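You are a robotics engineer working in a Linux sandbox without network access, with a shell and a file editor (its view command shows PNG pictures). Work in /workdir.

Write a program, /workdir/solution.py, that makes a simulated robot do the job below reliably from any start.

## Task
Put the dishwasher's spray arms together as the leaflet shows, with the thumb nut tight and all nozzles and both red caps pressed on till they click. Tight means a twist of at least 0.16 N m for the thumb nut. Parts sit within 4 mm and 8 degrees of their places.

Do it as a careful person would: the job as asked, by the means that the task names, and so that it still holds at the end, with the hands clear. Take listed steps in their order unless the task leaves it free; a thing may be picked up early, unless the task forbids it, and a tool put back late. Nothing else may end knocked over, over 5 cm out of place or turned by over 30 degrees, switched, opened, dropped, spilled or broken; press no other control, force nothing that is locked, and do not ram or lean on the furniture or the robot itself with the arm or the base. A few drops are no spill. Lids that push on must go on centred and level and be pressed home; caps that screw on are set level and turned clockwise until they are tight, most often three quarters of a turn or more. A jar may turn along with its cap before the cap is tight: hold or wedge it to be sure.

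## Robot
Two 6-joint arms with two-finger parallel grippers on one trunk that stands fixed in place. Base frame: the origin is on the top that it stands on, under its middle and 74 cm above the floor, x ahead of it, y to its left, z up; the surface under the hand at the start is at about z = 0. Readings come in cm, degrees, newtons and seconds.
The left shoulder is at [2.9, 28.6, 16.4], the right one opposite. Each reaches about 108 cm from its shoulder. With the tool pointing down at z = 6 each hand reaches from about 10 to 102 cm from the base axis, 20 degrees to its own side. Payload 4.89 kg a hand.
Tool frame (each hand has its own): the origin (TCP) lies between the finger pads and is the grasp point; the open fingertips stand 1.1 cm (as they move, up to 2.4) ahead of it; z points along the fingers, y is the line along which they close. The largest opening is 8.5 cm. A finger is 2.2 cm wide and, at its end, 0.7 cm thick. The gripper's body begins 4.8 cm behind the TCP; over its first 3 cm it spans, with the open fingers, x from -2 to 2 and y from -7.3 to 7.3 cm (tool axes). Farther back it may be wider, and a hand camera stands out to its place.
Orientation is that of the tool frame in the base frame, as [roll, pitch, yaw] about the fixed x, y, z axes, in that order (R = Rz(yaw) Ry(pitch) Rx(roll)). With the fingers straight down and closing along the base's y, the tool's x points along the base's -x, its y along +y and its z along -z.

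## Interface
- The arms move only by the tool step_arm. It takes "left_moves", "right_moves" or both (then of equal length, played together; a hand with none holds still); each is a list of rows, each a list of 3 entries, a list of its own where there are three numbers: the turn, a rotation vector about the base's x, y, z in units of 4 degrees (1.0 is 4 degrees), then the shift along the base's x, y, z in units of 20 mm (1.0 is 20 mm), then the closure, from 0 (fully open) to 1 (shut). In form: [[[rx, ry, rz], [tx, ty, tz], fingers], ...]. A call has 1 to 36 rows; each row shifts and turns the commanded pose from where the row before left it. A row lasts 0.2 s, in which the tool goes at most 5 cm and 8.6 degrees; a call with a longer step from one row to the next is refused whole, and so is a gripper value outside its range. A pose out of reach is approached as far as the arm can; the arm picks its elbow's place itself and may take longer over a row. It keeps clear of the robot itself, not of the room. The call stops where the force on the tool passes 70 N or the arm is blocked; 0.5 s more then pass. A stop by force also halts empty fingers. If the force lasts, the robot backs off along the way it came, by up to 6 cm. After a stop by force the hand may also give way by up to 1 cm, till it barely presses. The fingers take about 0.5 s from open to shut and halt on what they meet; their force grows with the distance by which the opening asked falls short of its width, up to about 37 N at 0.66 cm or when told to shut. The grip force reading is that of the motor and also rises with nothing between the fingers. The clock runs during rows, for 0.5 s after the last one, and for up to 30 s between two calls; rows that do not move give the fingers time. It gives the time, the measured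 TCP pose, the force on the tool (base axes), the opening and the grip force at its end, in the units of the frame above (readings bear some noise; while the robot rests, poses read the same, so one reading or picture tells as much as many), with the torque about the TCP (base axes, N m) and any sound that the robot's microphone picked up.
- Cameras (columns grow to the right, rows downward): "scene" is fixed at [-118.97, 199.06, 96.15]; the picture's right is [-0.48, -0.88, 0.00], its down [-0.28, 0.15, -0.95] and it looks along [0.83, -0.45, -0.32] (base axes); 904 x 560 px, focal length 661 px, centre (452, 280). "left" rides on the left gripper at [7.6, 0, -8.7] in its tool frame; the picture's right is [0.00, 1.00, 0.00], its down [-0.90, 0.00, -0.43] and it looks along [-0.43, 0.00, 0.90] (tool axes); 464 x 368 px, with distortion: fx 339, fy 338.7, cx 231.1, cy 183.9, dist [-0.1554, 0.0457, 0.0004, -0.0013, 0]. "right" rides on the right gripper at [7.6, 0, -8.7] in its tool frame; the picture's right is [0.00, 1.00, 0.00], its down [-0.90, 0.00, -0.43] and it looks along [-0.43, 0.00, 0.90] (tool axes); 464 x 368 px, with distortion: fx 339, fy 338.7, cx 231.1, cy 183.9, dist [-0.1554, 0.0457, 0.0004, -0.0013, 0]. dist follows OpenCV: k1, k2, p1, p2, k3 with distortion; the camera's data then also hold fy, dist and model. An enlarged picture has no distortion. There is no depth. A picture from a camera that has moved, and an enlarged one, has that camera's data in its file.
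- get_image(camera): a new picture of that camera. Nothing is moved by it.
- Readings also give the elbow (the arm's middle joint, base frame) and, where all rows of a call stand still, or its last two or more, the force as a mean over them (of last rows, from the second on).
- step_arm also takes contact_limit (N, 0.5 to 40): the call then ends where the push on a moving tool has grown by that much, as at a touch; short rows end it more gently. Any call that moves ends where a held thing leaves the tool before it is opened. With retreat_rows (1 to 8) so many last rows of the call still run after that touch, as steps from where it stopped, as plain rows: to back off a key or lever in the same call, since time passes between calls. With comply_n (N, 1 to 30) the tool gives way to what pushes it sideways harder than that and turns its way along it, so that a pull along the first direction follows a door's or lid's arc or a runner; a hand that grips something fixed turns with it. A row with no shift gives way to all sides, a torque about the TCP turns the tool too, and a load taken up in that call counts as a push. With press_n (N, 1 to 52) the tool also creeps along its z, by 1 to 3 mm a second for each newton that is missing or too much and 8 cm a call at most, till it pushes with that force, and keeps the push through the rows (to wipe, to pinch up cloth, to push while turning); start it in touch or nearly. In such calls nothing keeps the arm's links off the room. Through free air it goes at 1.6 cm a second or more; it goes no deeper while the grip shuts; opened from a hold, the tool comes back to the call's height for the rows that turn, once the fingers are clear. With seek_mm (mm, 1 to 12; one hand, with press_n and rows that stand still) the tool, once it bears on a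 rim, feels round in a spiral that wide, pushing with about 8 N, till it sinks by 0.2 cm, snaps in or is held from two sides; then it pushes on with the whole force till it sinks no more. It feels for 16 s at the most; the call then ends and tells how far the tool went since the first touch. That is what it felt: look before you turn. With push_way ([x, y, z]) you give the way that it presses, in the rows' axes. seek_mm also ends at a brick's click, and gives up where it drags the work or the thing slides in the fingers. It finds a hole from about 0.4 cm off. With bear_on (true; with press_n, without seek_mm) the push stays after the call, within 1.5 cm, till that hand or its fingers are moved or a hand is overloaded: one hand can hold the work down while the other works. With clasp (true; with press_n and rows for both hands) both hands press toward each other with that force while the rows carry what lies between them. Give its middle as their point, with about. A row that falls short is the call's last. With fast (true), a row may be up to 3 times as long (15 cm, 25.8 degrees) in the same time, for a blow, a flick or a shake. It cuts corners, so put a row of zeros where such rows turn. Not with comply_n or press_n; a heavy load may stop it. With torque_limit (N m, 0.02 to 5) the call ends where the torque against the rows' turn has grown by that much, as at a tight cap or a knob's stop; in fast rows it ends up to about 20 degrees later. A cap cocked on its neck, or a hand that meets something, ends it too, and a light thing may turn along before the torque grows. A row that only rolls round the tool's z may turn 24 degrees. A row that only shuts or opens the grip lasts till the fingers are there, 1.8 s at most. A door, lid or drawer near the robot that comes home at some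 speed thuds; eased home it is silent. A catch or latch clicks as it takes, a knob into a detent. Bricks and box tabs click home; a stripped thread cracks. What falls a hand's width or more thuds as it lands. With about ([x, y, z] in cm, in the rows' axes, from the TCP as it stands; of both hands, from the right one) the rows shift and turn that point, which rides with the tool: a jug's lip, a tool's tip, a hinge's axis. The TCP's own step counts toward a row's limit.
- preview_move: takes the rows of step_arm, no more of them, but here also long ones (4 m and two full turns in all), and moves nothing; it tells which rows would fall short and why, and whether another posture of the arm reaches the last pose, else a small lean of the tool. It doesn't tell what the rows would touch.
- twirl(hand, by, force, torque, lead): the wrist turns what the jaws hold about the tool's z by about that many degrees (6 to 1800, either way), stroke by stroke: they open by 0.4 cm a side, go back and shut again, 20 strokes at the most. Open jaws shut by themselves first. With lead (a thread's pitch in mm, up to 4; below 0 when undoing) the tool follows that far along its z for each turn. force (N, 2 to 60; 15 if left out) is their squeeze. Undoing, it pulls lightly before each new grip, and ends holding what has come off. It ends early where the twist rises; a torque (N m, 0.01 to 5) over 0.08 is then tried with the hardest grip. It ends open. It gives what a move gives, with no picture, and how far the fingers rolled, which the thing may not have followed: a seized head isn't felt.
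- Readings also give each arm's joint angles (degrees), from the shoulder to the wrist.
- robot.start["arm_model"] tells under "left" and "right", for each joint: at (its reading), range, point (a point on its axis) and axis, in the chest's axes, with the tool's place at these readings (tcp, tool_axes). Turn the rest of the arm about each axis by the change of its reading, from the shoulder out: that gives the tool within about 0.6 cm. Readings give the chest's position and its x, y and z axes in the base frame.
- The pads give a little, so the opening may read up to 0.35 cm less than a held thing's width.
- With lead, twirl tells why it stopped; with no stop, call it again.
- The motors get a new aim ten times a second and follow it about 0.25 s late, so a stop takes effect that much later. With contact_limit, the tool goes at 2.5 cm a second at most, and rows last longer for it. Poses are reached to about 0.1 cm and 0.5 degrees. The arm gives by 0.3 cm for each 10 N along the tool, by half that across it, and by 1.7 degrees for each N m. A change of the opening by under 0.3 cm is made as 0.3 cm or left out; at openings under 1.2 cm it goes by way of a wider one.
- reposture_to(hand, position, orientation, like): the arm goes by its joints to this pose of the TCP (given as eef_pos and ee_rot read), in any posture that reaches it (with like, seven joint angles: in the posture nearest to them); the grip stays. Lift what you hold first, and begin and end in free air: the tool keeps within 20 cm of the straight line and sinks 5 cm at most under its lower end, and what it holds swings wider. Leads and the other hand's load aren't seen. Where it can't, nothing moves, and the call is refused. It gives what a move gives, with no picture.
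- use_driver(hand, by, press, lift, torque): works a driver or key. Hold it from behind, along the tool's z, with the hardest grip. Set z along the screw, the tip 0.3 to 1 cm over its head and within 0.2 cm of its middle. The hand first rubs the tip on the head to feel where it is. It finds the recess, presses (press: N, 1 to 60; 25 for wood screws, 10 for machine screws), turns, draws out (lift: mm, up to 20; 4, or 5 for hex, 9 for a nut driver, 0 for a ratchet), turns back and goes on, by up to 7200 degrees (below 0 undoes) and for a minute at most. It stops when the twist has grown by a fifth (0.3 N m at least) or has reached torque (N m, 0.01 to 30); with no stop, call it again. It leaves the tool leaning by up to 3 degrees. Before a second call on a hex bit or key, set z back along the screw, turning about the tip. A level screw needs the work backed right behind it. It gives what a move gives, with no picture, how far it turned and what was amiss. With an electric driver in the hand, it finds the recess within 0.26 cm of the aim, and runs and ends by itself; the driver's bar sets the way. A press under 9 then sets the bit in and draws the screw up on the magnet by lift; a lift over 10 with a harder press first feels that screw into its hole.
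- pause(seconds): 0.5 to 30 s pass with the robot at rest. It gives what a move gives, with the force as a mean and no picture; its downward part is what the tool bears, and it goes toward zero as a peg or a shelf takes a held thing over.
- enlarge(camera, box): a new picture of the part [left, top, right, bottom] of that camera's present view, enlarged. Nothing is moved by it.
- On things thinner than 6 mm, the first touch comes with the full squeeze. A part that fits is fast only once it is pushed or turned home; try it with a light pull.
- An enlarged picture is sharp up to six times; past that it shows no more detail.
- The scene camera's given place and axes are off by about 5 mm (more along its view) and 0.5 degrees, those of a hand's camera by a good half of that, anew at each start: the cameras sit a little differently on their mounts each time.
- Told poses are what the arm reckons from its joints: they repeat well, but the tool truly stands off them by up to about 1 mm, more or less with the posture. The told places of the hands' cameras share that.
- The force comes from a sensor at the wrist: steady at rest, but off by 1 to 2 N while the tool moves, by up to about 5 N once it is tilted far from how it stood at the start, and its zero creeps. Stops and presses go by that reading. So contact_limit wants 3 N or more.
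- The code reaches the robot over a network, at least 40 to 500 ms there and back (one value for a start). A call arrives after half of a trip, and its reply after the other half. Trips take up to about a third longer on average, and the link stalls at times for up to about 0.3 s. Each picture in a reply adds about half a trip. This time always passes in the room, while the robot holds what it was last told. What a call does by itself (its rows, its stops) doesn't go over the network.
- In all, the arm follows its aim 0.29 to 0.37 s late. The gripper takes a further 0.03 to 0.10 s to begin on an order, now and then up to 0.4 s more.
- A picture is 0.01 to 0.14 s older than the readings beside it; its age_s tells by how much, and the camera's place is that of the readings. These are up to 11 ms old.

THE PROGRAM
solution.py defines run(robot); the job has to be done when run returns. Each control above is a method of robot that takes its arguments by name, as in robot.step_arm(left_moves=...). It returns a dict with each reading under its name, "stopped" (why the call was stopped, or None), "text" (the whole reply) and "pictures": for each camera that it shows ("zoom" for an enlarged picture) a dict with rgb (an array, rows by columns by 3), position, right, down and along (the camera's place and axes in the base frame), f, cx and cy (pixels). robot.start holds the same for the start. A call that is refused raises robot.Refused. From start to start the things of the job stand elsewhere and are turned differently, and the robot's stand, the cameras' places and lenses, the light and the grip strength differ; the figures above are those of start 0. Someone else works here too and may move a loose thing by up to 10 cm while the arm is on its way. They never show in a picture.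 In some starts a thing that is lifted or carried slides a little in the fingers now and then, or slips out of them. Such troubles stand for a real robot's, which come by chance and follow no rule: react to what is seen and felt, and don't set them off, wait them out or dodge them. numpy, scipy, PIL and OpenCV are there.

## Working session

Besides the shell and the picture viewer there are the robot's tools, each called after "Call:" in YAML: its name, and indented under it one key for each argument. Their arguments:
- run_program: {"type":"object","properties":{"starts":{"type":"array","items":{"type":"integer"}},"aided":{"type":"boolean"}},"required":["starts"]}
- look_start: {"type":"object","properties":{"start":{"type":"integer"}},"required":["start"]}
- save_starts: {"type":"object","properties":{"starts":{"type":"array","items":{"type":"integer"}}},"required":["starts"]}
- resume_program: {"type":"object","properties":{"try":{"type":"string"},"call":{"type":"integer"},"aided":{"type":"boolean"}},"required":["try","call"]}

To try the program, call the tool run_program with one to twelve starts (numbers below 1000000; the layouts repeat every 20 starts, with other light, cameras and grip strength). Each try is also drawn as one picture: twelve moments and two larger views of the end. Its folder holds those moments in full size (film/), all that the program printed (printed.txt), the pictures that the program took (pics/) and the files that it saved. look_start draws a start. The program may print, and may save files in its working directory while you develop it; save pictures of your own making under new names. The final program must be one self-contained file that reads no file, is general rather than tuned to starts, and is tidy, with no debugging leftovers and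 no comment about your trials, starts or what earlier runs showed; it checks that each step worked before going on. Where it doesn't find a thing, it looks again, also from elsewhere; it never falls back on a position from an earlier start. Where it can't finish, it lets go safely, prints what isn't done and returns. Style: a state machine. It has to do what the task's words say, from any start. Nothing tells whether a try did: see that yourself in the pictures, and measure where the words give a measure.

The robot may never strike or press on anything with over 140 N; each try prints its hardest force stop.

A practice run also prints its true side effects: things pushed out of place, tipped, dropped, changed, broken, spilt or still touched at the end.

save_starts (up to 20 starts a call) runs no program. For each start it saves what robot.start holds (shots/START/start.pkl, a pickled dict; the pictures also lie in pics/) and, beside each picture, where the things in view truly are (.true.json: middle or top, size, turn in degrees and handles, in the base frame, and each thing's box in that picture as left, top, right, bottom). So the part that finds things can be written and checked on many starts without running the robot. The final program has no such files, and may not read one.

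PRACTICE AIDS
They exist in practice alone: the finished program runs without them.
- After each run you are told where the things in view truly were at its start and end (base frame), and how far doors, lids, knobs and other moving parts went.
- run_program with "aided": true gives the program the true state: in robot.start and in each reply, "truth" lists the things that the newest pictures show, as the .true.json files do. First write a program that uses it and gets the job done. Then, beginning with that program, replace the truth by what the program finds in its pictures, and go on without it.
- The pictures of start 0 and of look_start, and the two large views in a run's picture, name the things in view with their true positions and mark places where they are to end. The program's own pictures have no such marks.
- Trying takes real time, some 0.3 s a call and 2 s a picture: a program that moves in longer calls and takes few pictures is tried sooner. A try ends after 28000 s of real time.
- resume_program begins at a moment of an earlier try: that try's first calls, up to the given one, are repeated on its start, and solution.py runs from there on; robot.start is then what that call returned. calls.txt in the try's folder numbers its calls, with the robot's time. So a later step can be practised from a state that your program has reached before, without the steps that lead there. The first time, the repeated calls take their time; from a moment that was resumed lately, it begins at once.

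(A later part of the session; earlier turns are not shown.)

```bash
cd /workdir && ls -la . src dev runs && cat src/1_shapes.py
```

```text
.:
total 44
drwxr-xr-x  8 agent agent 4096 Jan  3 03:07 .
drwxr-xr-x 22 root  root  4096 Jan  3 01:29 ..
drwxr-xr-x  2 agent agent 4096 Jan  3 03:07 dev
drwxr-xr-x  2 agent agent 4096 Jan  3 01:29 pics
drwxr-xr-x 22 agent agent 4096 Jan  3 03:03 runs
drwxr-xr-x 10 agent agent 4096 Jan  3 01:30 shots
-rw-r--r--  1 agent agent 5612 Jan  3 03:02 solution.py
drwxr-xr-x  2 agent agent 4096 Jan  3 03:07 src
drwxr-xr-x  3 agent agent 4096 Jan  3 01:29 start0

dev:
total 40
drwxr-xr-x 2 agent agent 4096 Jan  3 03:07 .
drwxr-xr-x 8 agent agent 4096 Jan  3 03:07 ..
-rw-r--r-- 1 agent agent 2659 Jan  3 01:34 lib0.py
-rw-r--r-- 1 agent agent 4192 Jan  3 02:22 lib1.py
-rw-r--r-- 1 agent agent 3587 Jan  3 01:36 meas.py
-rw-r--r-- 1 agent agent  521 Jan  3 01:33 mont.py
-rw-r--r-- 1 agent agent 1289 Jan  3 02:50 pick1.py
-rw-r--r-- 1 agent agent  948 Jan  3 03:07 t1.py
-rw-r--r-- 1 agent agent 1945 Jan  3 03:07 vt.py

runs:
total 88
drwxr-xr-x 22 agent agent 4096 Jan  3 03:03 .
drwxr-xr-x  8 agent agent 4096 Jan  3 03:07 ..
drwxr-xr-x  3 agent agent 4096 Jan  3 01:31 002_start1
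drwxr-xr-x  4 agent agent 4096 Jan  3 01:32 003_start0
drwxr-xr-x  4 agent agent 4096 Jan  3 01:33 004_start0
drwxr-xr-x  4 agent agent 4096 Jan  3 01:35 005_start0
drwxr-xr-x  4 agent agent 4096 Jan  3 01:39 006_start0
drwxr-xr-x  4 agent agent 4096 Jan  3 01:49 007_start0
drwxr-xr-x  4 agent agent 4096 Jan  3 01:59 008_start0
drwxr-xr-x  4 agent agent 4096 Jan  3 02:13 009_start0
drwxr-xr-x  4 agent agent 4096 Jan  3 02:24 010_start0
drwxr-xr-x  4 agent agent 4096 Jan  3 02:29 011_start0
drwxr-xr-x  4 agent agent 4096 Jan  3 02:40 012_start0
drwxr-xr-x  4 agent agent 4096 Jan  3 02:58 013_start0
drwxr-xr-x  4 agent agent 4096 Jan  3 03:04 014_start20
drwxr-xr-x  4 agent agent 4096 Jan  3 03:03 014_start21
drwxr-xr-x  4 agent agent 4096 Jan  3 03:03 014_start22
drwxr-xr-x  4 agent agent 4096 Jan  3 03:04 014_start23
drwxr-xr-x  4 agent agent 4096 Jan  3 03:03 014_start24
drwxr-xr-x  4 agent agent 4096 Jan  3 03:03 014_start25
drwxr-xr-x  4 agent agent 4096 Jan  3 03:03 014_start26
drwxr-xr-x  4 agent agent 4096 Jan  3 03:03 014_start27

src:
total 36
drwxr-xr-x 2 agent agent  4096 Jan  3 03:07 .
drwxr-xr-x 8 agent agent  4096 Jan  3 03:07 ..
-rw-r--r-- 1 agent agent 10813 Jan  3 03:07 1_shapes.py
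-rw-r--r-- 1 agent agent 12832 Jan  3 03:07 2_vision.py
"""Put the dishwasher's spray arms together as the leaflet shows.

The leaflet's order is: filter screen, bearing ring, wash arm and rinse arm onto the spindle,
then the thumb nut, two red caps and six nozzles. Parts are found by fitting their edges in the
hand cameras' pictures. Lengths are in cm, angles in degrees and forces in N, in the base frame.
"""
from dataclasses import dataclass, field

import cv2
import numpy as np
from scipy.optimize import least_squares
from scipy.spatial.transform import Rotation

UP = np.array([0.0, 0.0, 1.0])


# ---------------------------------------------------------------------------------- poses

def turn(axis, degrees):
    return Rotation.from_euler(axis, degrees, degrees=True).as_matrix()


def from_rotvec(degrees):
    return Rotation.from_rotvec(degrees, degrees=True).as_matrix()


def to_rotvec(matrix):
    return Rotation.from_matrix(matrix).as_rotvec(degrees=True)


def heading(degrees):
    return turn("z", degrees)[:, 0]


def bearing(vector):
    return float(np.degrees(np.arctan2(vector[1], vector[0])))


def wrap(degrees, period=360.0):
    return (degrees + period / 2) % period - period / 2


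def unit(vectors):
    return vectors / np.maximum(np.linalg.norm(vectors, axis=-1, keepdims=True), 1e-9)


def span(a, b):
    """Level distance between two points."""
    return float(np.hypot(a[0] - b[0], a[1] - b[1]))


class Pose:
    """A place p and a turn R; poses compose with @."""

    def __init__(self, p=(0, 0, 0), R=None):
        self.p = np.array(p, float)
        self.R = np.eye(3) if R is None else np.array(R, float)

    def __matmul__(self, other):
        return Pose(self.apply(other.p), self.R @ other.R)

    def inverse(self):
        return Pose(-self.R.T @ self.p, self.R.T)

    def apply(self, points):
        return np.asarray(points, float) @ self.R.T + self.p

    def undo(self, points):
        return (np.asarray(points, float) - self.p) @ self.R

    def shifted(self, by):
        return Pose(self.p + by, self.R)

    def at_height(self, z):
        return Pose([self.p[0], self.p[1], z], self.R)

    def turned(self, R, about):
        return Pose(about + R @ (self.p - about), R @ self.R)

    @property
    def yaw(self):
        return bearing(self.R[:, 0])

    @property
    def tilt(self):
        return float(np.degrees(np.arccos(np.clip(self.R[2, 2], -1, 1))))


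# --------------------------------------------------------------------------------- solids

def line_edge(a, b, spacing):
    count = max(1, int(round(np.linalg.norm(b - a) / spacing)))
    points = a + np.outer((np.arange(count) + 0.5) / count, b - a)
    return points, np.tile(unit(b - a), (count, 1))


def circle_edge(r, z, spacing):
    count = max(10, int(2 * np.pi * r / spacing))
    angle = np.arange(count) * 2 * np.pi / count
    cos, sin = np.cos(angle), np.sin(angle)
    return np.c_[r * cos, r * sin, np.full(count, z)], np.c_[-sin, cos, np.zeros(count)]


class Turned:
    """A solid of revolution about its z: its outline and its bore as (r, z), bottom to top."""

    def __init__(self, outline, bore=(), pose=None):
        self.outline = np.array(outline, float)
        self.bore = np.array(bore, float).reshape(-1, 2)
        self.pose = pose or Pose()

    def holds(self, points, margin):
        r, z = np.hypot(points[..., 0], points[..., 1]), points[..., 2]
        radii, heights = self.outline.T
        inside = (z > heights[0] + margin) & (z < heights[-1] - margin)
        inside &= r < np.minimum(np.interp(z + margin, heights, radii),
                                 np.interp(z - margin, heights, radii)) - margin
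        if len(self.bore):
            inside &= r > np.interp(z, self.bore[:, 1], self.bore[:, 0]) + margin
        return inside

    def edges(self, eye, spacing):
        found = [circle_edge(r, z, spacing) for r, z in np.vstack([self.outline, self.bore])]
        reach, toward = max(np.hypot(eye[0], eye[1]), 1e-6), np.arctan2(eye[1], eye[0])
        for (r0, z0), (r1, z1) in zip(self.outline, self.outline[1:]):
            if z1 - z0 < 0.3:
                continue
            cos = (r0 + (eye[2] - z0) * (r1 - r0) / (z1 - z0)) / reach
            if abs(cos) < 1:
                for angle in (toward - np.arccos(cos), toward + np.arccos(cos)):
                    out = np.array([np.cos(angle), np.sin(angle), 0])
                    found.append(line_edge(r0 * out + z0 * UP, r1 * out + z1 * UP, spacing))
        return found


class Prism:
    """A convex outline, counter-clockwise in its xy, drawn out from z0 to z1."""

    def __init__(self, outline, z0, z1, pose=None, sharp=True):
        self.outline = np.array(outline, float)
        self.z0, self.z1, self.sharp = z0, z1, sharp
        self.pose = pose or Pose()
        sides = np.roll(self.outline, -1, axis=0) - self.outline
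        self.normals = unit(np.c_[sides[:, 1], -sides[:, 0]])
        self.limits = np.sum(self.normals * self.outline, axis=1)

    def holds(self, points, margin):
        inside = (points[..., 2] > self.z0 + margin) & (points[..., 2] < self.z1 - margin)
        inside[inside] = np.all(points[inside][:, :2] @ self.normals.T < self.limits - margin, axis=1)
        return inside

    def edges(self, eye, spacing):
        found = []
        for a, b in zip(self.outline, np.roll(self.outline, -1, axis=0)):
            found += [line_edge(np.r_[a, z], np.r_[b, z], spacing) for z in (self.z0, self.z1)]
            if self.sharp:
                found.append(line_edge(np.r_[a, self.z0], np.r_[a, self.z1], spacing))
        return found


class Mark:
    """A circle that shows on a part but hides nothing."""

    def __init__(self, r, at):
        self.r, self.pose = r, Pose(at)

    def holds(self, points, margin):
        return np.zeros(points.shape[:-1], bool)

    def edges(self, eye, spacing):
        return [circle_edge(self.r, 0, spacing)]


def box(x0, x1, y0, y1, z0, z1):
    return Prism([(x0, y0), (x1, y0), (x1, y1), (x0, y1)], z0, z1)


# ---------------------------------------------------------------------------------- parts

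@dataclass(eq=False)
class Kind:
    """A kind of part. Its frame lies in the middle of its underside, x along an arm."""
    name: str
    solids: list
    radius: float
    height: float
    circles: tuple = ()       # (r, z) of the circles by which it is spotted from above
    hue: tuple = None         # or the colour by which it is spotted: middle and half width
    long: bool = False
    width: float = 0.0        # between the fingers
    grip_z: float = 0.0       # the fingertips' height over its underside
    seat_z: float = 0.0       # its underside's height on the spindle
    stubs: tuple = ()         # distances of an arm's stubs from its middle
    stub_top: float = 0.0
    stub_foot: float = 0.0
    hold_at: float = 0.0      # where an arm is held while its other half is pressed
    hold_z: float = 0.0
    hold_width: float = 0.0


HALVES = (Pose(), Pose(R=turn("z", 180)))


def wash_arm_solids():
    solids = [Turned([(1.95, 0), (1.95, 1.8)], [(0.62, 0), (0.62, 1.68), (0.73, 1.8)])]
    blade = [(1.35, -1.38), (13.5, -1.18), (13.98, -0.7), (13.98, 0.7), (13.5, 1.18), (1.35, 1.38)]
    lug = [(1.65, 1.8), (2.55, 1.8), (2.55, 2.65), (1.9, 2.65), (1.65, 2.4)]
    for half in HALVES:
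        solids += [Prism(blade, 0.08, 1.72, half, sharp=False),
                   Prism(lug, -1.08, 1.08, half @ Pose(R=turn("x", 90))),
                   Turned([(0.6, 1.8), (0.6, 2.55), (0.48, 2.65)], pose=half @ Pose([12.2, 0, 0])),
                   Mark(0.38, half.apply([12.2, 0, 2.65]))]
    return solids


def rinse_arm_solids():
    solids = [box(-1.6, 1.6, -1.6, 1.6, 0, 1.6), Mark(0.7, [0, 0, 1.6])]
    for half in HALVES:
        solids.append(Turned([(0.77, 1.6), (0.77, 13.98), (0.64, 14.1)],
                             pose=half @ Pose([0, 0, 0.8], turn("y", 90))))
        for r in (5.1, 8.8, 12.5):
            solids.append(Turned([(0.65, 1.3), (0.65, 1.65), (0.375, 1.651), (0.375, 2.38), (0.26, 2.5)],
                                 pose=half @ Pose([r, 0, 0])))
    return solids


FOOT = Kind(
    "spindle foot",
    [Turned([(6, 0), (6, 1.2)]), Turned([(1.6, 1.2), (1.6, 2.85), (1.45, 3.0)]),
     Turned([(0.6, 3.0), (0.6, 7.42), (0.44, 7.58)]), Turned([(0.39, 7.58), (0.39, 8.92), (0.27, 9.1)])],
    6.0, 9.1, circles=((6, 1.2), (1.55, 2.9)))
SCREEN = Kind(
    "filter screen",
    [Turned([(5.7, 0), (5.7, 1.4)], [(5.4, 0.2), (5.4, 1.4)]),
     Turned([(2.08, 0.2), (2.08, 1.2)], [(1.6, 0.2), (1.6, 1.08), (1.72, 1.2)])],
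    5.7, 1.4, circles=((5.55, 1.4), (2.05, 1.2), (1.65, 1.2)), width=4.1, grip_z=0.42, seat_z=1.2)
RING = Kind(
    "bearing ring", [Turned([(1.5, 0), (1.5, 1.0)], [(0.64, 0), (0.64, 0.88), (0.76, 1.0)])],
    1.5, 1.0, circles=((1.5, 1.0), (0.7, 1.0)), width=2.93, grip_z=0.18, seat_z=3.0)
WASH = Kind(
    "wash arm", wash_arm_solids(), 14.0, 2.65, circles=((0.65, 1.8), (1.95, 1.8)), long=True,
    width=3.9, grip_z=0.3, seat_z=4.0, stubs=(12.2,), stub_top=2.65, stub_foot=1.8,
    hold_at=9.3, hold_z=0.3, hold_width=2.5)
RINSE = Kind(
    "rinse arm", rinse_arm_solids(), 14.1, 2.5, circles=((0.68, 1.6),), long=True,
    width=3.2, grip_z=0.6, seat_z=5.8, stubs=(5.1, 8.8, 12.5), stub_top=2.5, stub_foot=1.65,
    hold_at=10.65, hold_z=-0.1, hold_width=1.54)
NUT = Kind(
    "thumb nut",
    [Turned([(1.5, 0.4), (1.5, 1.5)], [(0.4, 0.4), (0.4, 1.38), (0.51, 1.5)]), Turned([(0.85, 0), (0.85, 0.4)])],
    1.5, 1.5, hue=(42, 14), width=2.9, grip_z=0.45, seat_z=7.5)
CAP = Kind(
    "red cap", [Turned([(1.05, 0), (1.05, 1.3), (0.9, 1.45)]), Mark(0.66, [0, 0, 0])],
    1.05, 1.45, hue=(3, 14), width=2.1, grip_z=0.2)
NOZZLE = Kind(
    "nozzle",
    [Turned([(0.75, 0), (0.75, 1.3), (0.375, 1.7)]), Mark(0.12, [0, 0, 1.7]), Mark(0.44, [0, 0, 0])],
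    0.75, 1.7, hue=(218, 25), width=1.5, grip_z=0.2)


@dataclass(eq=False)
class Body:
    """A part at a pose, with the share of its edges that its last fit found."""
    kind: Kind
    pose: Pose
    match: float = 0.0

    @property
    def middle(self):
        return self.pose.apply(UP * self.kind.height / 2)


def fingertip(gap):
    """How far the fingertips stand ahead of the TCP at an opening."""
    return 1.1 + np.sqrt(5.715 ** 2 - (gap / 2 - 0.55) ** 2) - np.sqrt(5.715 ** 2 - 3.7 ** 2)


def fingers(tool, gap):
    """The gripper, as a thing that hides others."""
    tip, y = fingertip(gap), gap / 2
    solids = []
    for half in HALVES:
        for block in (box(-1.2, 1.2, y - 0.1, y + 0.85, tip - 4, tip + 0.1),
                      box(-1.1, 1.1, y, y + 2.0, tip - 4, tip - 0.7),
                      box(-2.1, 2.1, y - 0.2, y + 6, tip - 9, tip - 3.2)):
            block.pose = half
            solids.append(block)
    return Body(Kind("fingers", solids, 0, 0), tool)
```

```bash
cd /workdir && cat src/2_vision.py && cat dev/vt.py dev/t1.py
```

```text
# --------------------------------------------------------------------------------- vision

SIGHT_STEPS = np.r_[np.arange(0.07, 1.2, 0.09), 1.25 * 1.13 ** np.arange(22)]


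def grain_field(image, sigma):
    """Gradients, their noise level, and each pixel's edge direction as (cos 2a, sin 2a)."""
    smooth = cv2.GaussianBlur(image, (0, 0), sigma)
    gx = cv2.Sobel(smooth, cv2.CV_32F, 1, 0, scale=1 / 8)
    gy = cv2.Sobel(smooth, cv2.CV_32F, 0, 1, scale=1 / 8)
    xx, yy, xy = (gx * gx).sum(2), (gy * gy).sum(2), (gx * gy).sum(2)
    noise = float(np.clip(2.2 * np.sqrt(np.percentile(xx + yy, 35)), 0.9, 4.0))
    total = xx + yy + noise ** 2
    return gx, gy, noise, np.dstack([(xx - yy) / total, 2 * xy / total])


def lookup(image, pixels):
    """The image's values at pixels given as an array of rows by columns by 2."""
    pixels = np.ascontiguousarray(pixels, np.float32)
    return cv2.remap(image, pixels, None, cv2.INTER_LINEAR, borderMode=cv2.BORDER_REPLICATE)


class Camera:
    """A picture's camera: as told, and moved on its mount by a shift and a turn."""

    def __init__(self, data, mount=np.zeros(6)):
        self.data = data
        axes = np.column_stack([data["right"], data["down"], data["along"]])
        told = Pose(data["position"], Rotation.from_matrix(axes).as_matrix())
        self.pose = told @ Pose(mount[:3], from_rotvec(mount[3:]))
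        self.focal = np.array([data["f"], data.get("fy", data["f"])], float)
        self.centre = np.array([data["cx"], data["cy"]], float)
        self.dist = np.array(data.get("dist", np.zeros(5)), float)

    def project(self, points):
        local = self.pose.undo(points)
        depth = np.maximum(local[..., 2], 0.5)
        x, y = np.clip(local[..., 0] / depth, -1.2, 1.2), np.clip(local[..., 1] / depth, -1.2, 1.2)
        k1, k2, p1, p2, k3 = self.dist
        r2 = x * x + y * y
        scale = 1 + r2 * (k1 + r2 * (k2 + r2 * k3))
        bent = np.stack([x * scale + 2 * p1 * x * y + p2 * (r2 + 2 * x * x),
                         y * scale + 2 * p2 * x * y + p1 * (r2 + 2 * y * y)], axis=-1)
        return bent * self.focal + self.centre

    def on_plane(self, pixel, z):
        """The point at height z that a pixel shows."""
        flat = ((np.asarray(pixel, float) - self.centre) / self.focal).reshape(1, 1, 2)
        ray = self.pose.R @ np.r_[cv2.undistortPoints(flat, np.eye(3), self.dist).ravel(), 1]
        return self.pose.p + ray * (z - self.pose.p[2]) / min(ray[2], -1e-3)

    def scale(self, point):
        """Pixels to the cm at a point."""
        return self.focal[0] / max(self.pose.undo(point)[2], 1.0)


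class View(Camera):
    """A picture made ready for fitting, with the things that hide parts of it."""

    def __init__(self, data, mount=np.zeros(6), hiding=()):
        super().__init__(data, mount)
        self.rgb = np.asarray(data["rgb"], np.float32)
        self.size = np.array(self.rgb.shape[1::-1])
        self.hiding = list(hiding)
        self.gx, self.gy, self.noise, self.grain = grain_field(self.rgb, 1.0)

    def within(self, pixels, border=3):
        return np.all((pixels > border) & (pixels < self.size - 1 - border), axis=-1)

    def sees(self, points, bodies):
        """Which points are in the picture and hidden by none of the bodies."""
        seen = self.within(self.project(points))
        for body in list(bodies) + self.hiding:
            for solid in body.kind.solids:
                frame = body.pose @ solid.pose
                start = frame.undo(points[seen])
                toward = unit(frame.undo(self.pose.p) - start)
                path = start[:, None] + toward[:, None] * SIGHT_STEPS[:, None]
                seen[seen] = ~solid.holds(path, 0.012).any(axis=1)
        return seen

    def edges(self, body, others=(), spacing_px=3.5):
        """Points on the body's visible edges and the edges' directions, in its own frame."""
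        spacing = max(spacing_px / self.scale(body.middle), 0.05)
        points, tangents = [], []
        for solid in body.kind.solids:
            for at, along in solid.edges((body.pose @ solid.pose).undo(self.pose.p), spacing):
                points.append(solid.pose.apply(at))
                tangents.append(along @ solid.pose.R.T)
        points, tangents = np.vstack(points), np.vstack(tangents)
        placed = body.pose.apply(points)
        seen = self.sees(placed, [body, *others])
        seen &= np.abs(np.sum(unit(placed - self.pose.p) * (tangents @ body.pose.R.T), axis=1)) < 0.97
        return points[seen], tangents[seen]

    def drawn(self, pose, points, tangents):
        """Pixels and edge normals of a body's edge points."""
        pixels = self.project(pose.apply(points))
        along = unit(self.project(pose.apply(points + 0.01 * tangents)) - pixels)
        return pixels, np.stack([-along[..., 1], along[..., 0]], axis=-1)

    def agreement(self, pixels, normals):
        """How well the picture's edges run as the normals say; pixels is tries by points by 2."""
        grain = lookup(self.grain, pixels)
        nx, ny = normals[..., 0], normals[..., 1]
        return (grain[..., 0] * (nx * nx - ny * ny) + grain[..., 1] * 2 * nx * ny) * self.within(pixels)

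    def nearest_edges(self, pixels, normals, reach):
        """For each pixel, the offset along its normal to the likeliest edge, and its strength."""
        offsets = np.arange(-reach - 1, reach + 2.0)
        at = pixels[:, None] + normals[:, None] * offsets[:, None]
        gx, gy = lookup(self.gx, at), lookup(self.gy, at)
        nx, ny = normals[:, 0, None, None], normals[:, 1, None, None]
        across = np.linalg.norm(gx * nx + gy * ny, axis=2)
        along = np.linalg.norm(gy * nx - gx * ny, axis=2)
        before, middle, after = across[:, :-2], across[:, 1:-1], across[:, 2:]
        strength = middle ** 2 / (middle ** 2 + 4 * along[:, 1:-1] ** 2 + self.noise ** 2)
        strength *= (middle >= before) & (middle > after)
        exact = offsets[1:-1] + (after - before) / (2 * np.maximum(2 * middle - before - after, 1e-6))
        nearness = np.exp(-(offsets[1:-1] / (0.9 * reach)) ** 2)
        rows, best = np.arange(len(pixels)), np.argmax(strength * middle ** 0.3 * nearness, axis=1)
        return np.clip(exact[rows, best], -reach, reach), strength[rows, best]


def slide(body, views, reach, others=(), axes=np.eye(3)[:2]):
    """Shift the body along two axes, by up to reach, to where its edges agree best."""
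    step = max(1.2 / max(view.scale(body.middle) for view in views), reach / 28)
    ticks = np.arange(-np.ceil(reach / step), np.ceil(reach / step) + 1) * step
    shifts = np.stack(np.meshgrid(ticks, ticks), axis=-1).reshape(-1, 2) @ axes
    score = -1e-3 * np.linalg.norm(shifts, axis=1)
    for view in views:
        points, tangents = view.edges(body, others)
        if len(points) < 8:
            continue
        every = max(1, len(points) // 300)
        points, tangents = points[::every], tangents[::every]
        normals = view.drawn(body.pose, points, tangents)[1]
        score += view.agreement(view.project(body.pose.apply(points) + shifts[:, None]), normals).sum(axis=1)
    return Body(body.kind, body.pose.shifted(shifts[np.argmax(score)]))


def swivel(body, views, yaws, others=()):
    """Turn the body about the upright through its middle to where its edges agree best."""
    def agreement(pose):
        total = 0.0
        for view in views:
            points, tangents = view.edges(Body(body.kind, pose), others, spacing_px=7)
            if len(points):
                pixels, normals = view.drawn(pose, points, tangents)
                total += view.agreement(pixels[None], normals).sum() / np.sqrt(len(points))
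        return total
    return Body(body.kind, max((body.pose.turned(turn("z", yaw), body.middle) for yaw in yaws), key=agreement))


def refine(body, views, doubt, others=(), axes=np.eye(3), reaches=(5, 4, 3, 2, 2), pivot=None):
    """Fit the body's pose to the pictures' edges.

    doubt gives how far it may be off: three shifts along the axes and three turns about them
    (through the pivot, its middle if none is given); zero keeps that freedom fixed.
    """
    doubt = np.array(doubt, float)
    free = np.flatnonzero(doubt)
    pivot = body.middle if pivot is None else pivot

    def posed(change):
        return body.pose.turned(from_rotvec(axes @ change[3:]), pivot).shifted(axes @ change[:3])

    change, match = np.zeros(6), 0.0
    for count, reach in enumerate(reaches):
        pose = posed(change)
        if count % 2 == 0:
            edges = [view.edges(Body(body.kind, pose), others) for view in views]
        slopes, misses, strengths = [], [], []
        for view, (points, tangents) in zip(views, edges):
            if len(points) == 0:
                continue
            pixels, normals = view.drawn(pose, points, tangents)
            miss, strength = view.nearest_edges(pixels, normals, reach)
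            moved = [view.project(posed(change + 0.01 * np.eye(6)[k]).apply(points)) for k in free]
            slopes.append(np.stack([np.sum((m - pixels) * normals, axis=1) / 0.01 for m in moved], axis=1))
            misses.append(miss)
            strengths.append(strength)
        if sum(map(len, misses)) < 12:
            return Body(body.kind, body.pose, 0.0)
        slope, miss, strength = np.vstack(slopes), np.concatenate(misses), np.concatenate(strengths)
        step = np.zeros(len(free))
        for _ in range(4):
            weight = 0.25 * strength ** 2 / (1 + ((miss - slope @ step) / (0.4 * reach)) ** 2)
            step = np.linalg.solve(slope.T @ (slope * weight[:, None]) + np.diag(doubt[free] ** -2),
                                   slope.T @ (weight * miss) - change[free] / doubt[free] ** 2)
        change[free] += step
        match = float(np.mean((np.abs(miss - slope @ step) < 1.3) & (strength > 0.45)))
    return Body(body.kind, posed(change), match)


def level_doubt(kind, z=0.0, tilt=0.0):
    return (1, 1, z, tilt, tilt, 10 if kind.long else 0)


def locate(body, views, reach, others=(), z=0.0, tilt=0.0):
    """Find a body that lies within reach of where it is thought to be."""
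    return refine(slide(body, views, reach, others), views, level_doubt(body.kind, z, tilt), others)


def circle_spots(view, circles, floor, count):
    """The likeliest middles of level circles (r, z) that stand on the floor."""
    cell = max(1.1 / view.scale(view.on_plane(view.size / 2, floor)), 0.06)
    middle = view.on_plane(view.size / 2, floor)
    ticks = np.arange(-230, 231) * cell
    grid = np.stack(np.meshgrid(middle[0] + ticks, middle[1] + ticks), axis=-1)
    score = np.zeros(grid.shape[:2], np.float32)
    for r, z in circles:
        pixels = view.project(np.dstack([grid, np.full(score.shape, floor + z)]))
        seen = view.within(pixels)
        grain = grain_field(lookup(view.rgb, pixels), 1.0)[3] * seen[..., None]
        half = int(r / cell) + 2
        x, y = np.meshgrid(*[np.arange(-half, half + 1.0)] * 2)
        radius = np.maximum(np.hypot(x, y), 1e-6)
        band = np.maximum(1 - np.abs(radius - r / cell) / 1.2, 0)
        for layer, way in enumerate((x * x - y * y, 2 * x * y)):
            score += cv2.filter2D(grain[..., layer].astype(np.float32), -1, band * way / radius ** 2 / band.sum(),
                                  borderType=cv2.BORDER_CONSTANT)
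    peaks = np.argwhere((score == cv2.dilate(score, np.ones((13, 13)))) & (score > 0.12 * len(circles)))
    peaks = sorted(peaks, key=lambda at: -score[tuple(at)])[:count]
    return [np.r_[grid[tuple(at)], floor] for at in peaks]


def colour_mask(view, kind):
    """Where the picture has the part's colour, once its cast is taken out."""
    rgb = cv2.GaussianBlur(view.rgb, (0, 0), 0.8)
    flat = rgb[::4, ::4].reshape(-1, 3)
    pale = flat[(np.ptp(flat, axis=1) < 0.42 * flat.max(axis=1)) & (flat.max(axis=1) > 70) & (flat.max(axis=1) < 245)]
    cast = np.median(pale / pale.mean(axis=1, keepdims=True), axis=0) if len(pale) > 50 else np.ones(3)
    hue, purity, value = cv2.split(cv2.cvtColor((rgb / cast / 255).astype(np.float32), cv2.COLOR_RGB2HSV))
    return (np.abs(wrap(hue - kind.hue[0])) < kind.hue[1]) & (purity > 0.45) & (value > 0.13)


def colour_spots(view, kind, floor):
    """The middles of patches that have the part's colour and about its size."""
    mask = cv2.morphologyEx(colour_mask(view, kind).astype(np.uint8), cv2.MORPH_CLOSE, np.ones((3, 3)))
    _, _, stats, middles = cv2.connectedComponentsWithStats(mask)
    spots = []
    for (_, _, wide, high, area), pixel in zip(stats[1:], middles[1:]):
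        spot = view.on_plane(pixel, floor + kind.height / 2)
        size = kind.radius * view.scale(spot)
        if 0.3 < area / (np.pi * size ** 2) < 3.6 and max(wide, high) < 6 * size:
            spots.append(spot)
    return spots
import pickle, glob, sys, time, numpy as np, cv2
exec(open('/workdir/src/1_shapes.py').read()); exec(open('/workdir/src/2_vision.py').read())
NAMES={'spindle foot':FOOT,'filter screen':SCREEN,'bearing ring':RING,'wash arm':WASH,'rinse arm':RINSE,'thumb nut':NUT,'flushing cap':CAP,'rinse nozzle':NOZZLE}
def toolpose(r,h): return Pose(r[h+'_eef_pos'],Rotation.from_euler('xyz',r[h+'_ee_rot'],degrees=True).as_matrix())
def load(f,mount=np.zeros(6),h=None):
    d=pickle.load(open(f,'rb')); hid=[]
    if 'reading' in d:
        r=d['reading']
        h=min(('left','right'),key=lambda h:np.linalg.norm(np.array(r[h+'_eef_pos'])-d['position']))
        hid=[fingers(toolpose(r,h),r[h+'_finger_gap'])]
    v=View(d,mount,hid); v.hand=h
    return v
def truth_bodies(T):
    out={}
    for L in (T.values() if isinstance(T,dict) else [T]):
        for t in (L['things'] if isinstance(L,dict) else L):
            if t['name'] in NAMES:
                k=NAMES[t['name']]
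                out[(t['name'],*t['centre'][:2])]=Body(k,Pose([*t['centre'][:2],t['foot_top_z'][0]],turn('z',t['yaw']+(90 if k is RINSE else 0))))
    return list(out.values())
def overlay(v,bodies,sc=2,others=()):
    im=cv2.resize(v.rgb.astype(np.uint8),None,fx=sc,fy=sc,interpolation=cv2.INTER_CUBIC)
    for b in bodies:
        p,t=v.edges(b,[o for o in list(bodies)+list(others) if o is not b])
        if not len(p): continue
        px,n=v.drawn(b.pose,p,t); m,s=v.nearest_edges(px,n,2)
        for q,mm,ss in zip(px,m,s):
            cv2.circle(im,(int((q[0]+.5)*sc),int((q[1]+.5)*sc)),1,(0,255,0) if abs(mm)<1.3 and ss>.45 else (255,0,0),-1)
    return im
def sheet(ims,cols,f='/tmp/m.png'):
    h=max(i.shape[0] for i in ims); w=max(i.shape[1] for i in ims); rows=(len(ims)+cols-1)//cols
    M=np.zeros((h*rows,w*cols,3),np.uint8)
    for k,i in enumerate(ims): M[(k//cols)*h:(k//cols)*h+i.shape[0],(k%cols)*w:(k%cols)*w+i.shape[1]]=i
    cv2.imwrite(f,M[...,::-1])
exec(open('/workdir/dev/vt.py').read())
for d in sorted(glob.glob('runs/014_*')):
    T=truth_bodies(pickle.load(open(d+'/truth.pkl','rb')))
    print(d)
    for pic,kinds in (('left_survey',(SCREEN,RING,WASH,CAP,NUT,NOZZLE)),('right_survey',(RINSE,NUT,NOZZLE,CAP)),('mid0',(FOOT,))):
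        v=load(d+'/'+pic+'.pkl'); s=''
        for k in kinds:
            t0=time.time()
            sp=colour_spots(v,k,.4) if k.hue else circle_spots(v,k.circles,0 if k is FOOT else .4,5)
            r=[]
            for p in sp:
                b=Body(k,Pose([p[0],p[1],0 if k is FOOT else .4]))
                if k.long: b=swivel(b,[v],np.arange(0,180,3))
                b=locate(b,[v],.5)
                e=min(span(b.pose.p,t.pose.p) for t in T if t.kind is k)
                r.append('%s%.2f'%('*' if e<1 else '',b.match))
            s+=' | %s %s'%(k.name[:6],' '.join(r))+(' %.1fs'%(time.time()-t0) if time.time()-t0>2 else '')
        print('  ',s)
```

```bash
cd /workdir && cat dev/lib1.py dev/pick1.py dev/mont.py; cat solution.py | tail -60; nproc; free -g
```

```text
import numpy as np, json, pickle
from scipy.spatial.transform import Rotation as Rot
from PIL import Image
DOWN = np.diag([-1.0, 1.0, -1.0])
def Rz(a): return Rot.from_euler('z', a, degrees=True).as_matrix()
def Ry(a): return Rot.from_euler('y', a, degrees=True).as_matrix()
def Rx(a): return Rot.from_euler('x', a, degrees=True).as_matrix()
LOG = open('log.txt', 'w')
def log(*a): print(*a, file=LOG, flush=True)
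def tip(g): return 1.1 + np.sqrt(5.715**2 - (g / 2 - 0.55)**2) - np.sqrt(5.715**2 - 3.7**2)
def proj(pic, P):
    d = np.array(P) - pic['position']
    return pic['cx'] + pic['f'] * (d @ pic['right']) / (d @ pic['along']), pic['cy'] + pic['f'] * (d @ pic['down']) / (d @ pic['along'])
CAM = np.array([7.6, 0, -8.7]); AL = np.array([-0.43, 0, 0.903])
def aim(P, dist, elev, az):
    R = Rz(az) @ Ry(-(64.5 - elev)) @ DOWN
    return np.array(P) - R @ AL * dist - R @ CAM, R
class B:
    def __init__(s, robot):
        s.r = robot; s.last = robot.start; s.n = 0
        s.g = {h: (1.0 if s.last[h + '_grasp_force'] > 5 else 1 - s.last[h + '_finger_gap'] / 8.51) for h in ('left', 'right')}
        s.g = {h: float(np.clip(v, 0, 1)) for h, v in s.g.items()}
        s.cmd = {h: s.pose(h) for h in s.g}
    def pose(s, h):
        return np.array(s.last[h + '_eef_pos'], float), Rot.from_euler('xyz', s.last[h + '_ee_rot'], degrees=True).as_matrix()
    def go(s, h, p=None, R=None, gap=None, step=4.0, n=None, by=None, tag='', **kw):
        p0, R0 = s.cmd[h]
        if gap is not None: s.g[h] = float(np.clip(1 - gap / 8.5, 0, 1))
        if by is not None: p = p0 + by
        p = p0 if p is None else np.array(p, float)
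        R = R0 if R is None else R
        d = p - p0; rv = np.degrees(Rot.from_matrix(R @ R0.T).as_rotvec())
        if n is None: n = max(1, int(np.ceil(max(np.linalg.norm(d) / step, np.linalg.norm(rv) / 8))))
        rows = [[list(map(float, rv / n / 4)), list(map(float, d / n / 2)), s.g[h]]] * n
        s.last = s.r.step_arm(**{h + '_moves': rows}, **kw)
        s.cmd[h] = (p, R)
        m = s.pose(h)
        if 'seek_mm' in kw or 'comply_n' in kw or np.linalg.norm((m[0] - p)[:2]) > 0.3: s.cmd[h] = (m[0], R)
        elif s.last['stopped'] or 'press_n' in kw or 'out of reach' in s.last['text']: s.cmd[h] = (np.array([p[0], p[1], m[0][2]]), R)
        s.rep(h, tag + str(kw or ''))
        return s.last
    def rep(s, h, tag=''):
        l = s.last; s.n += 1
        extra = [x for x in l['text'].split('\n') if not x.startswith(('time_s', 'left_', 'right_', 'chest', 'left joints', 'right joints', 'stops so far'))]
        extra = [x.replace('the force on the tool changed by as much as was asked; the commanded pose now lies on the row\'s line, as far along as the tool got', 'touch') for x in extra]
        log(tag, h[0], l['time_s'], l[h + '_eef_pos'], l[h + '_ee_rot'], 'F', l[h + '_wrist_force'], 'T', l[h + '_wrist_torque'], 'g', l[h + '_finger_gap'], l[h + '_grasp_force'], extra or '')
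    def save(s, name, pic):
        Image.fromarray(pic['rgb']).save(name + '.png')
        pic = dict(pic); pic['reading'] = {k: v for k, v in s.last.items() if k not in ('pictures', 'arm_model')}
        pickle.dump(pic, open(name + '.pkl', 'wb'))
    def shot(s, h, name):
        o = s.r.get_image(camera=h); s.save(name, o['pictures'][h]); s.truth = o.get('truth'); return o
    def zoom(s, h, box, name):
        o = s.r.enlarge(camera=h, box=box); s.save(name, o['pictures']['zoom']); s.truth = o.get('truth'); return o
    def zoom_at(s, h, P, half, name):
        p, R = s.pose(h)
        pic = dict(position=p + R @ CAM, right=R[:, 1], along=R @ AL, down=R @ [-.903, 0, -.43], f=339, cx=231, cy=184)
        u, v = proj(pic, P); d = (np.array(P) - pic['position']) @ pic['along']
        w = 339 * half / d
        return s.zoom(h, [int(max(0, u - w)), int(max(0, v - w * .793)), int(min(464, u + w)), int(min(368, v + w * .793))], name)
    def things(s, name):
        t = s.truth['things'] if isinstance(s.truth, dict) else s.truth
        return [x for x in t if x['name'] == name]
    def show(s, *names):
        for n in names:
            for t in s.things(n): log('   truth', n, t['centre'], t['yaw'], t['tilt'], t['foot_top_z'])
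def pick(b, h, name, near, width, ztip, lean=0, up=12):
    R = Ry(lean) @ DOWN
    for k in range(4):
        b.go(h, [near[0], near[1], 14], R, gap=width + 1.5)
        b.go(h, [near[0], near[1], 8.5])
        b.shot(h, 'pick_' + name[:4] + str(b.n))
        t = min(b.things(name), key=lambda t: np.hypot(*(np.array(t['centre'][:2]) - near)))
        log('   truth pick', t)
        near = t['centre'][:2]
        G = np.array([*near, ztip + 1.1 * np.sin(np.radians(lean))]) - R[:, 2] * tip(width)
        b.go(h, G + [0, 0, 3], R)
        b.go(h, G, step=0.5, contact_limit=8)
        b.go(h, gap=0, tag='grip ' + name)
        b.go(h, by=[0, 0, up], step=2, tag='lift')
        if b.last[h + '_finger_gap'] > width - 0.5: return R.T @ (np.array([*near, 0.4]) - G)
    raise SystemExit
def both(b, dl, dr, n=1, tag='', **kw):
    rows = {h + '_moves': [[[0, 0, 0], [float(x) / 2 / n for x in d], b.g[h]]] * n for h, d in (('left', dl), ('right', dr))}
    b.last = b.r.step_arm(**rows, **kw)
    for h, d in (('left', dl), ('right', dr)): b.cmd[h] = (b.cmd[h][0] + d, b.cmd[h][1])
    l = b.last
    log(tag, 'R', l['right_eef_pos'], l['right_wrist_force'], 'L', l['left_eef_pos'][2], l['left_wrist_force'][2], [x for x in l['text'].split('\n') if x.startswith(('heard', 'stopped'))])
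import sys
from PIL import Image
out=sys.argv[1]; cols=int(sys.argv[2]); sc=float(sys.argv[3]); fs=sys.argv[4:]
rot=False
if fs[0]=='-r': rot=True; fs=fs[1:]
ims=[Image.open(f).convert('RGB') for f in fs]
if rot: ims=[i.rotate(180) for i in ims]
ims=[i.resize((int(i.width*sc),int(i.height*sc)),Image.LANCZOS) for i in ims]
w=max(i.width for i in ims); h=max(i.height for i in ims)
rows=(len(ims)+cols-1)//cols
M=Image.new('RGB',(w*cols,h*rows))
for k,i in enumerate(ims): M.paste(i,((k%cols)*w,(k//cols)*h))
M.save(out)
        elif s.last['stopped'] or 'press_n' in kw or 'out of reach' in s.last['text']: s.cmd[h] = (np.array([p[0], p[1], m[0][2]]), R)
        s.rep(h, tag + str(kw or ''))
        return s.last
    def rep(s, h, tag=''):
        l = s.last; s.n += 1
        extra = [x for x in l['text'].split('\n') if not x.startswith(('time_s', 'left_', 'right_', 'chest', 'left joints', 'right joints', 'stops so far'))]
        extra = [x.replace('the force on the tool changed by as much as was asked; the commanded pose now lies on the row\'s line, as far along as the tool got', 'touch') for x in extra]
        log(tag, h[0], l['time_s'], l[h + '_eef_pos'], l[h + '_ee_rot'], 'F', l[h + '_wrist_force'], 'T', l[h + '_wrist_torque'], 'g', l[h + '_finger_gap'], l[h + '_grasp_force'], extra or '')
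    def save(s, name, pic):
        Image.fromarray(pic['rgb']).save(name + '.png')
        pic = dict(pic); pic['reading'] = {k: v for k, v in s.last.items() if k not in ('pictures', 'arm_model')}
        pickle.dump(pic, open(name + '.pkl', 'wb'))
    def shot(s, h, name):
        o = s.r.get_image(camera=h); s.save(name, o['pictures'][h]); s.truth = o.get('truth'); return o
    def zoom(s, h, box, name):
        o = s.r.enlarge(camera=h, box=box); s.save(name, o['pictures']['zoom']); s.truth = o.get('truth'); return o
    def zoom_at(s, h, P, half, name):
        p, R = s.pose(h)
        pic = dict(position=p + R @ CAM, right=R[:, 1], along=R @ AL, down=R @ [-.903, 0, -.43], f=339, cx=231, cy=184)
        u, v = proj(pic, P); d = (np.array(P) - pic['position']) @ pic['along']
        w = 339 * half / d
        return s.zoom(h, [int(max(0, u - w)), int(max(0, v - w * .793)), int(min(464, u + w)), int(min(368, v + w * .793))], name)
    def things(s, name):
        t = s.truth['things'] if isinstance(s.truth, dict) else s.truth
        return [x for x in t if x['name'] == name]
    def show(s, *names):
        for n in names:
            for t in s.things(n): log('   truth', n, t['centre'], t['yaw'], t['tilt'], t['foot_top_z'])
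def run(robot):
    b = B(robot)
    T = {}
    def shot(h, name):
        b.go(h)
        b.shot(h, name)
        T[name] = b.truth
    for h in ('left', 'right'):
        p, R = b.cmd[h]
        if p[2] < 36: b.go(h, [p[0], p[1], 36])
    for h, s in (('left', 1), ('right', -1)):
        p, R = aim([36, 37 * s, 0], 44, 90, 0)
        b.go(h, p + [0, 0, 3], R); b.go(h, p)
        shot(h, h + '_survey')
    for h, s in (('left', 1), ('right', -1)):
        t = [t for t in b.truth['things'] + T['left_survey']['things'] if t['name'] == h + ' wash arm tray'] if isinstance(b.truth, dict) else [t for t in b.truth + T['left_survey'] if t['name'] == h + ' wash arm tray']
        c = np.array(t[0]['centre']) + [0, 3 * s, 0]
        for k, (d, e, a) in enumerate([(30, 64.5, 70), (24, 64.5, 0), (30, 64.5, -70)]):
            p, R = aim(c, d, e, a)
            b.go(h, p, R)
            shot(h, h + '_cal%d' % k)
        b.go(h, [36, 37 * s, 30], DOWN)
    h = 'right'
    p, R = aim([30, -5, 0], 44, 90, 0)
    b.go(h, p, R); shot(h, 'mid0')
    p, R = aim([30, -5, 0], 40, 64.5, 0)
    b.go(h, p, R); shot(h, 'mid1')
    F = np.array(b.things('spindle foot')[0]['centre']) * [1, 1, 0]
    for k, (d, e, a) in enumerate([(26, 64.5, 0), (26, 64.5, 60)]):
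        p, R = aim(F + [0, 0, 4], d, e, a)
        b.go(h, p, R); b.go(h); b.zoom_at(h, F + [0, 0, 3], 9, 'foot%d' % k)
    pickle.dump(T, open('truth.pkl', 'wb'))
2
               total        used        free      shared  buff/cache   available
Mem:               3           0           3           0           0           3
Swap:              0           0           0
```

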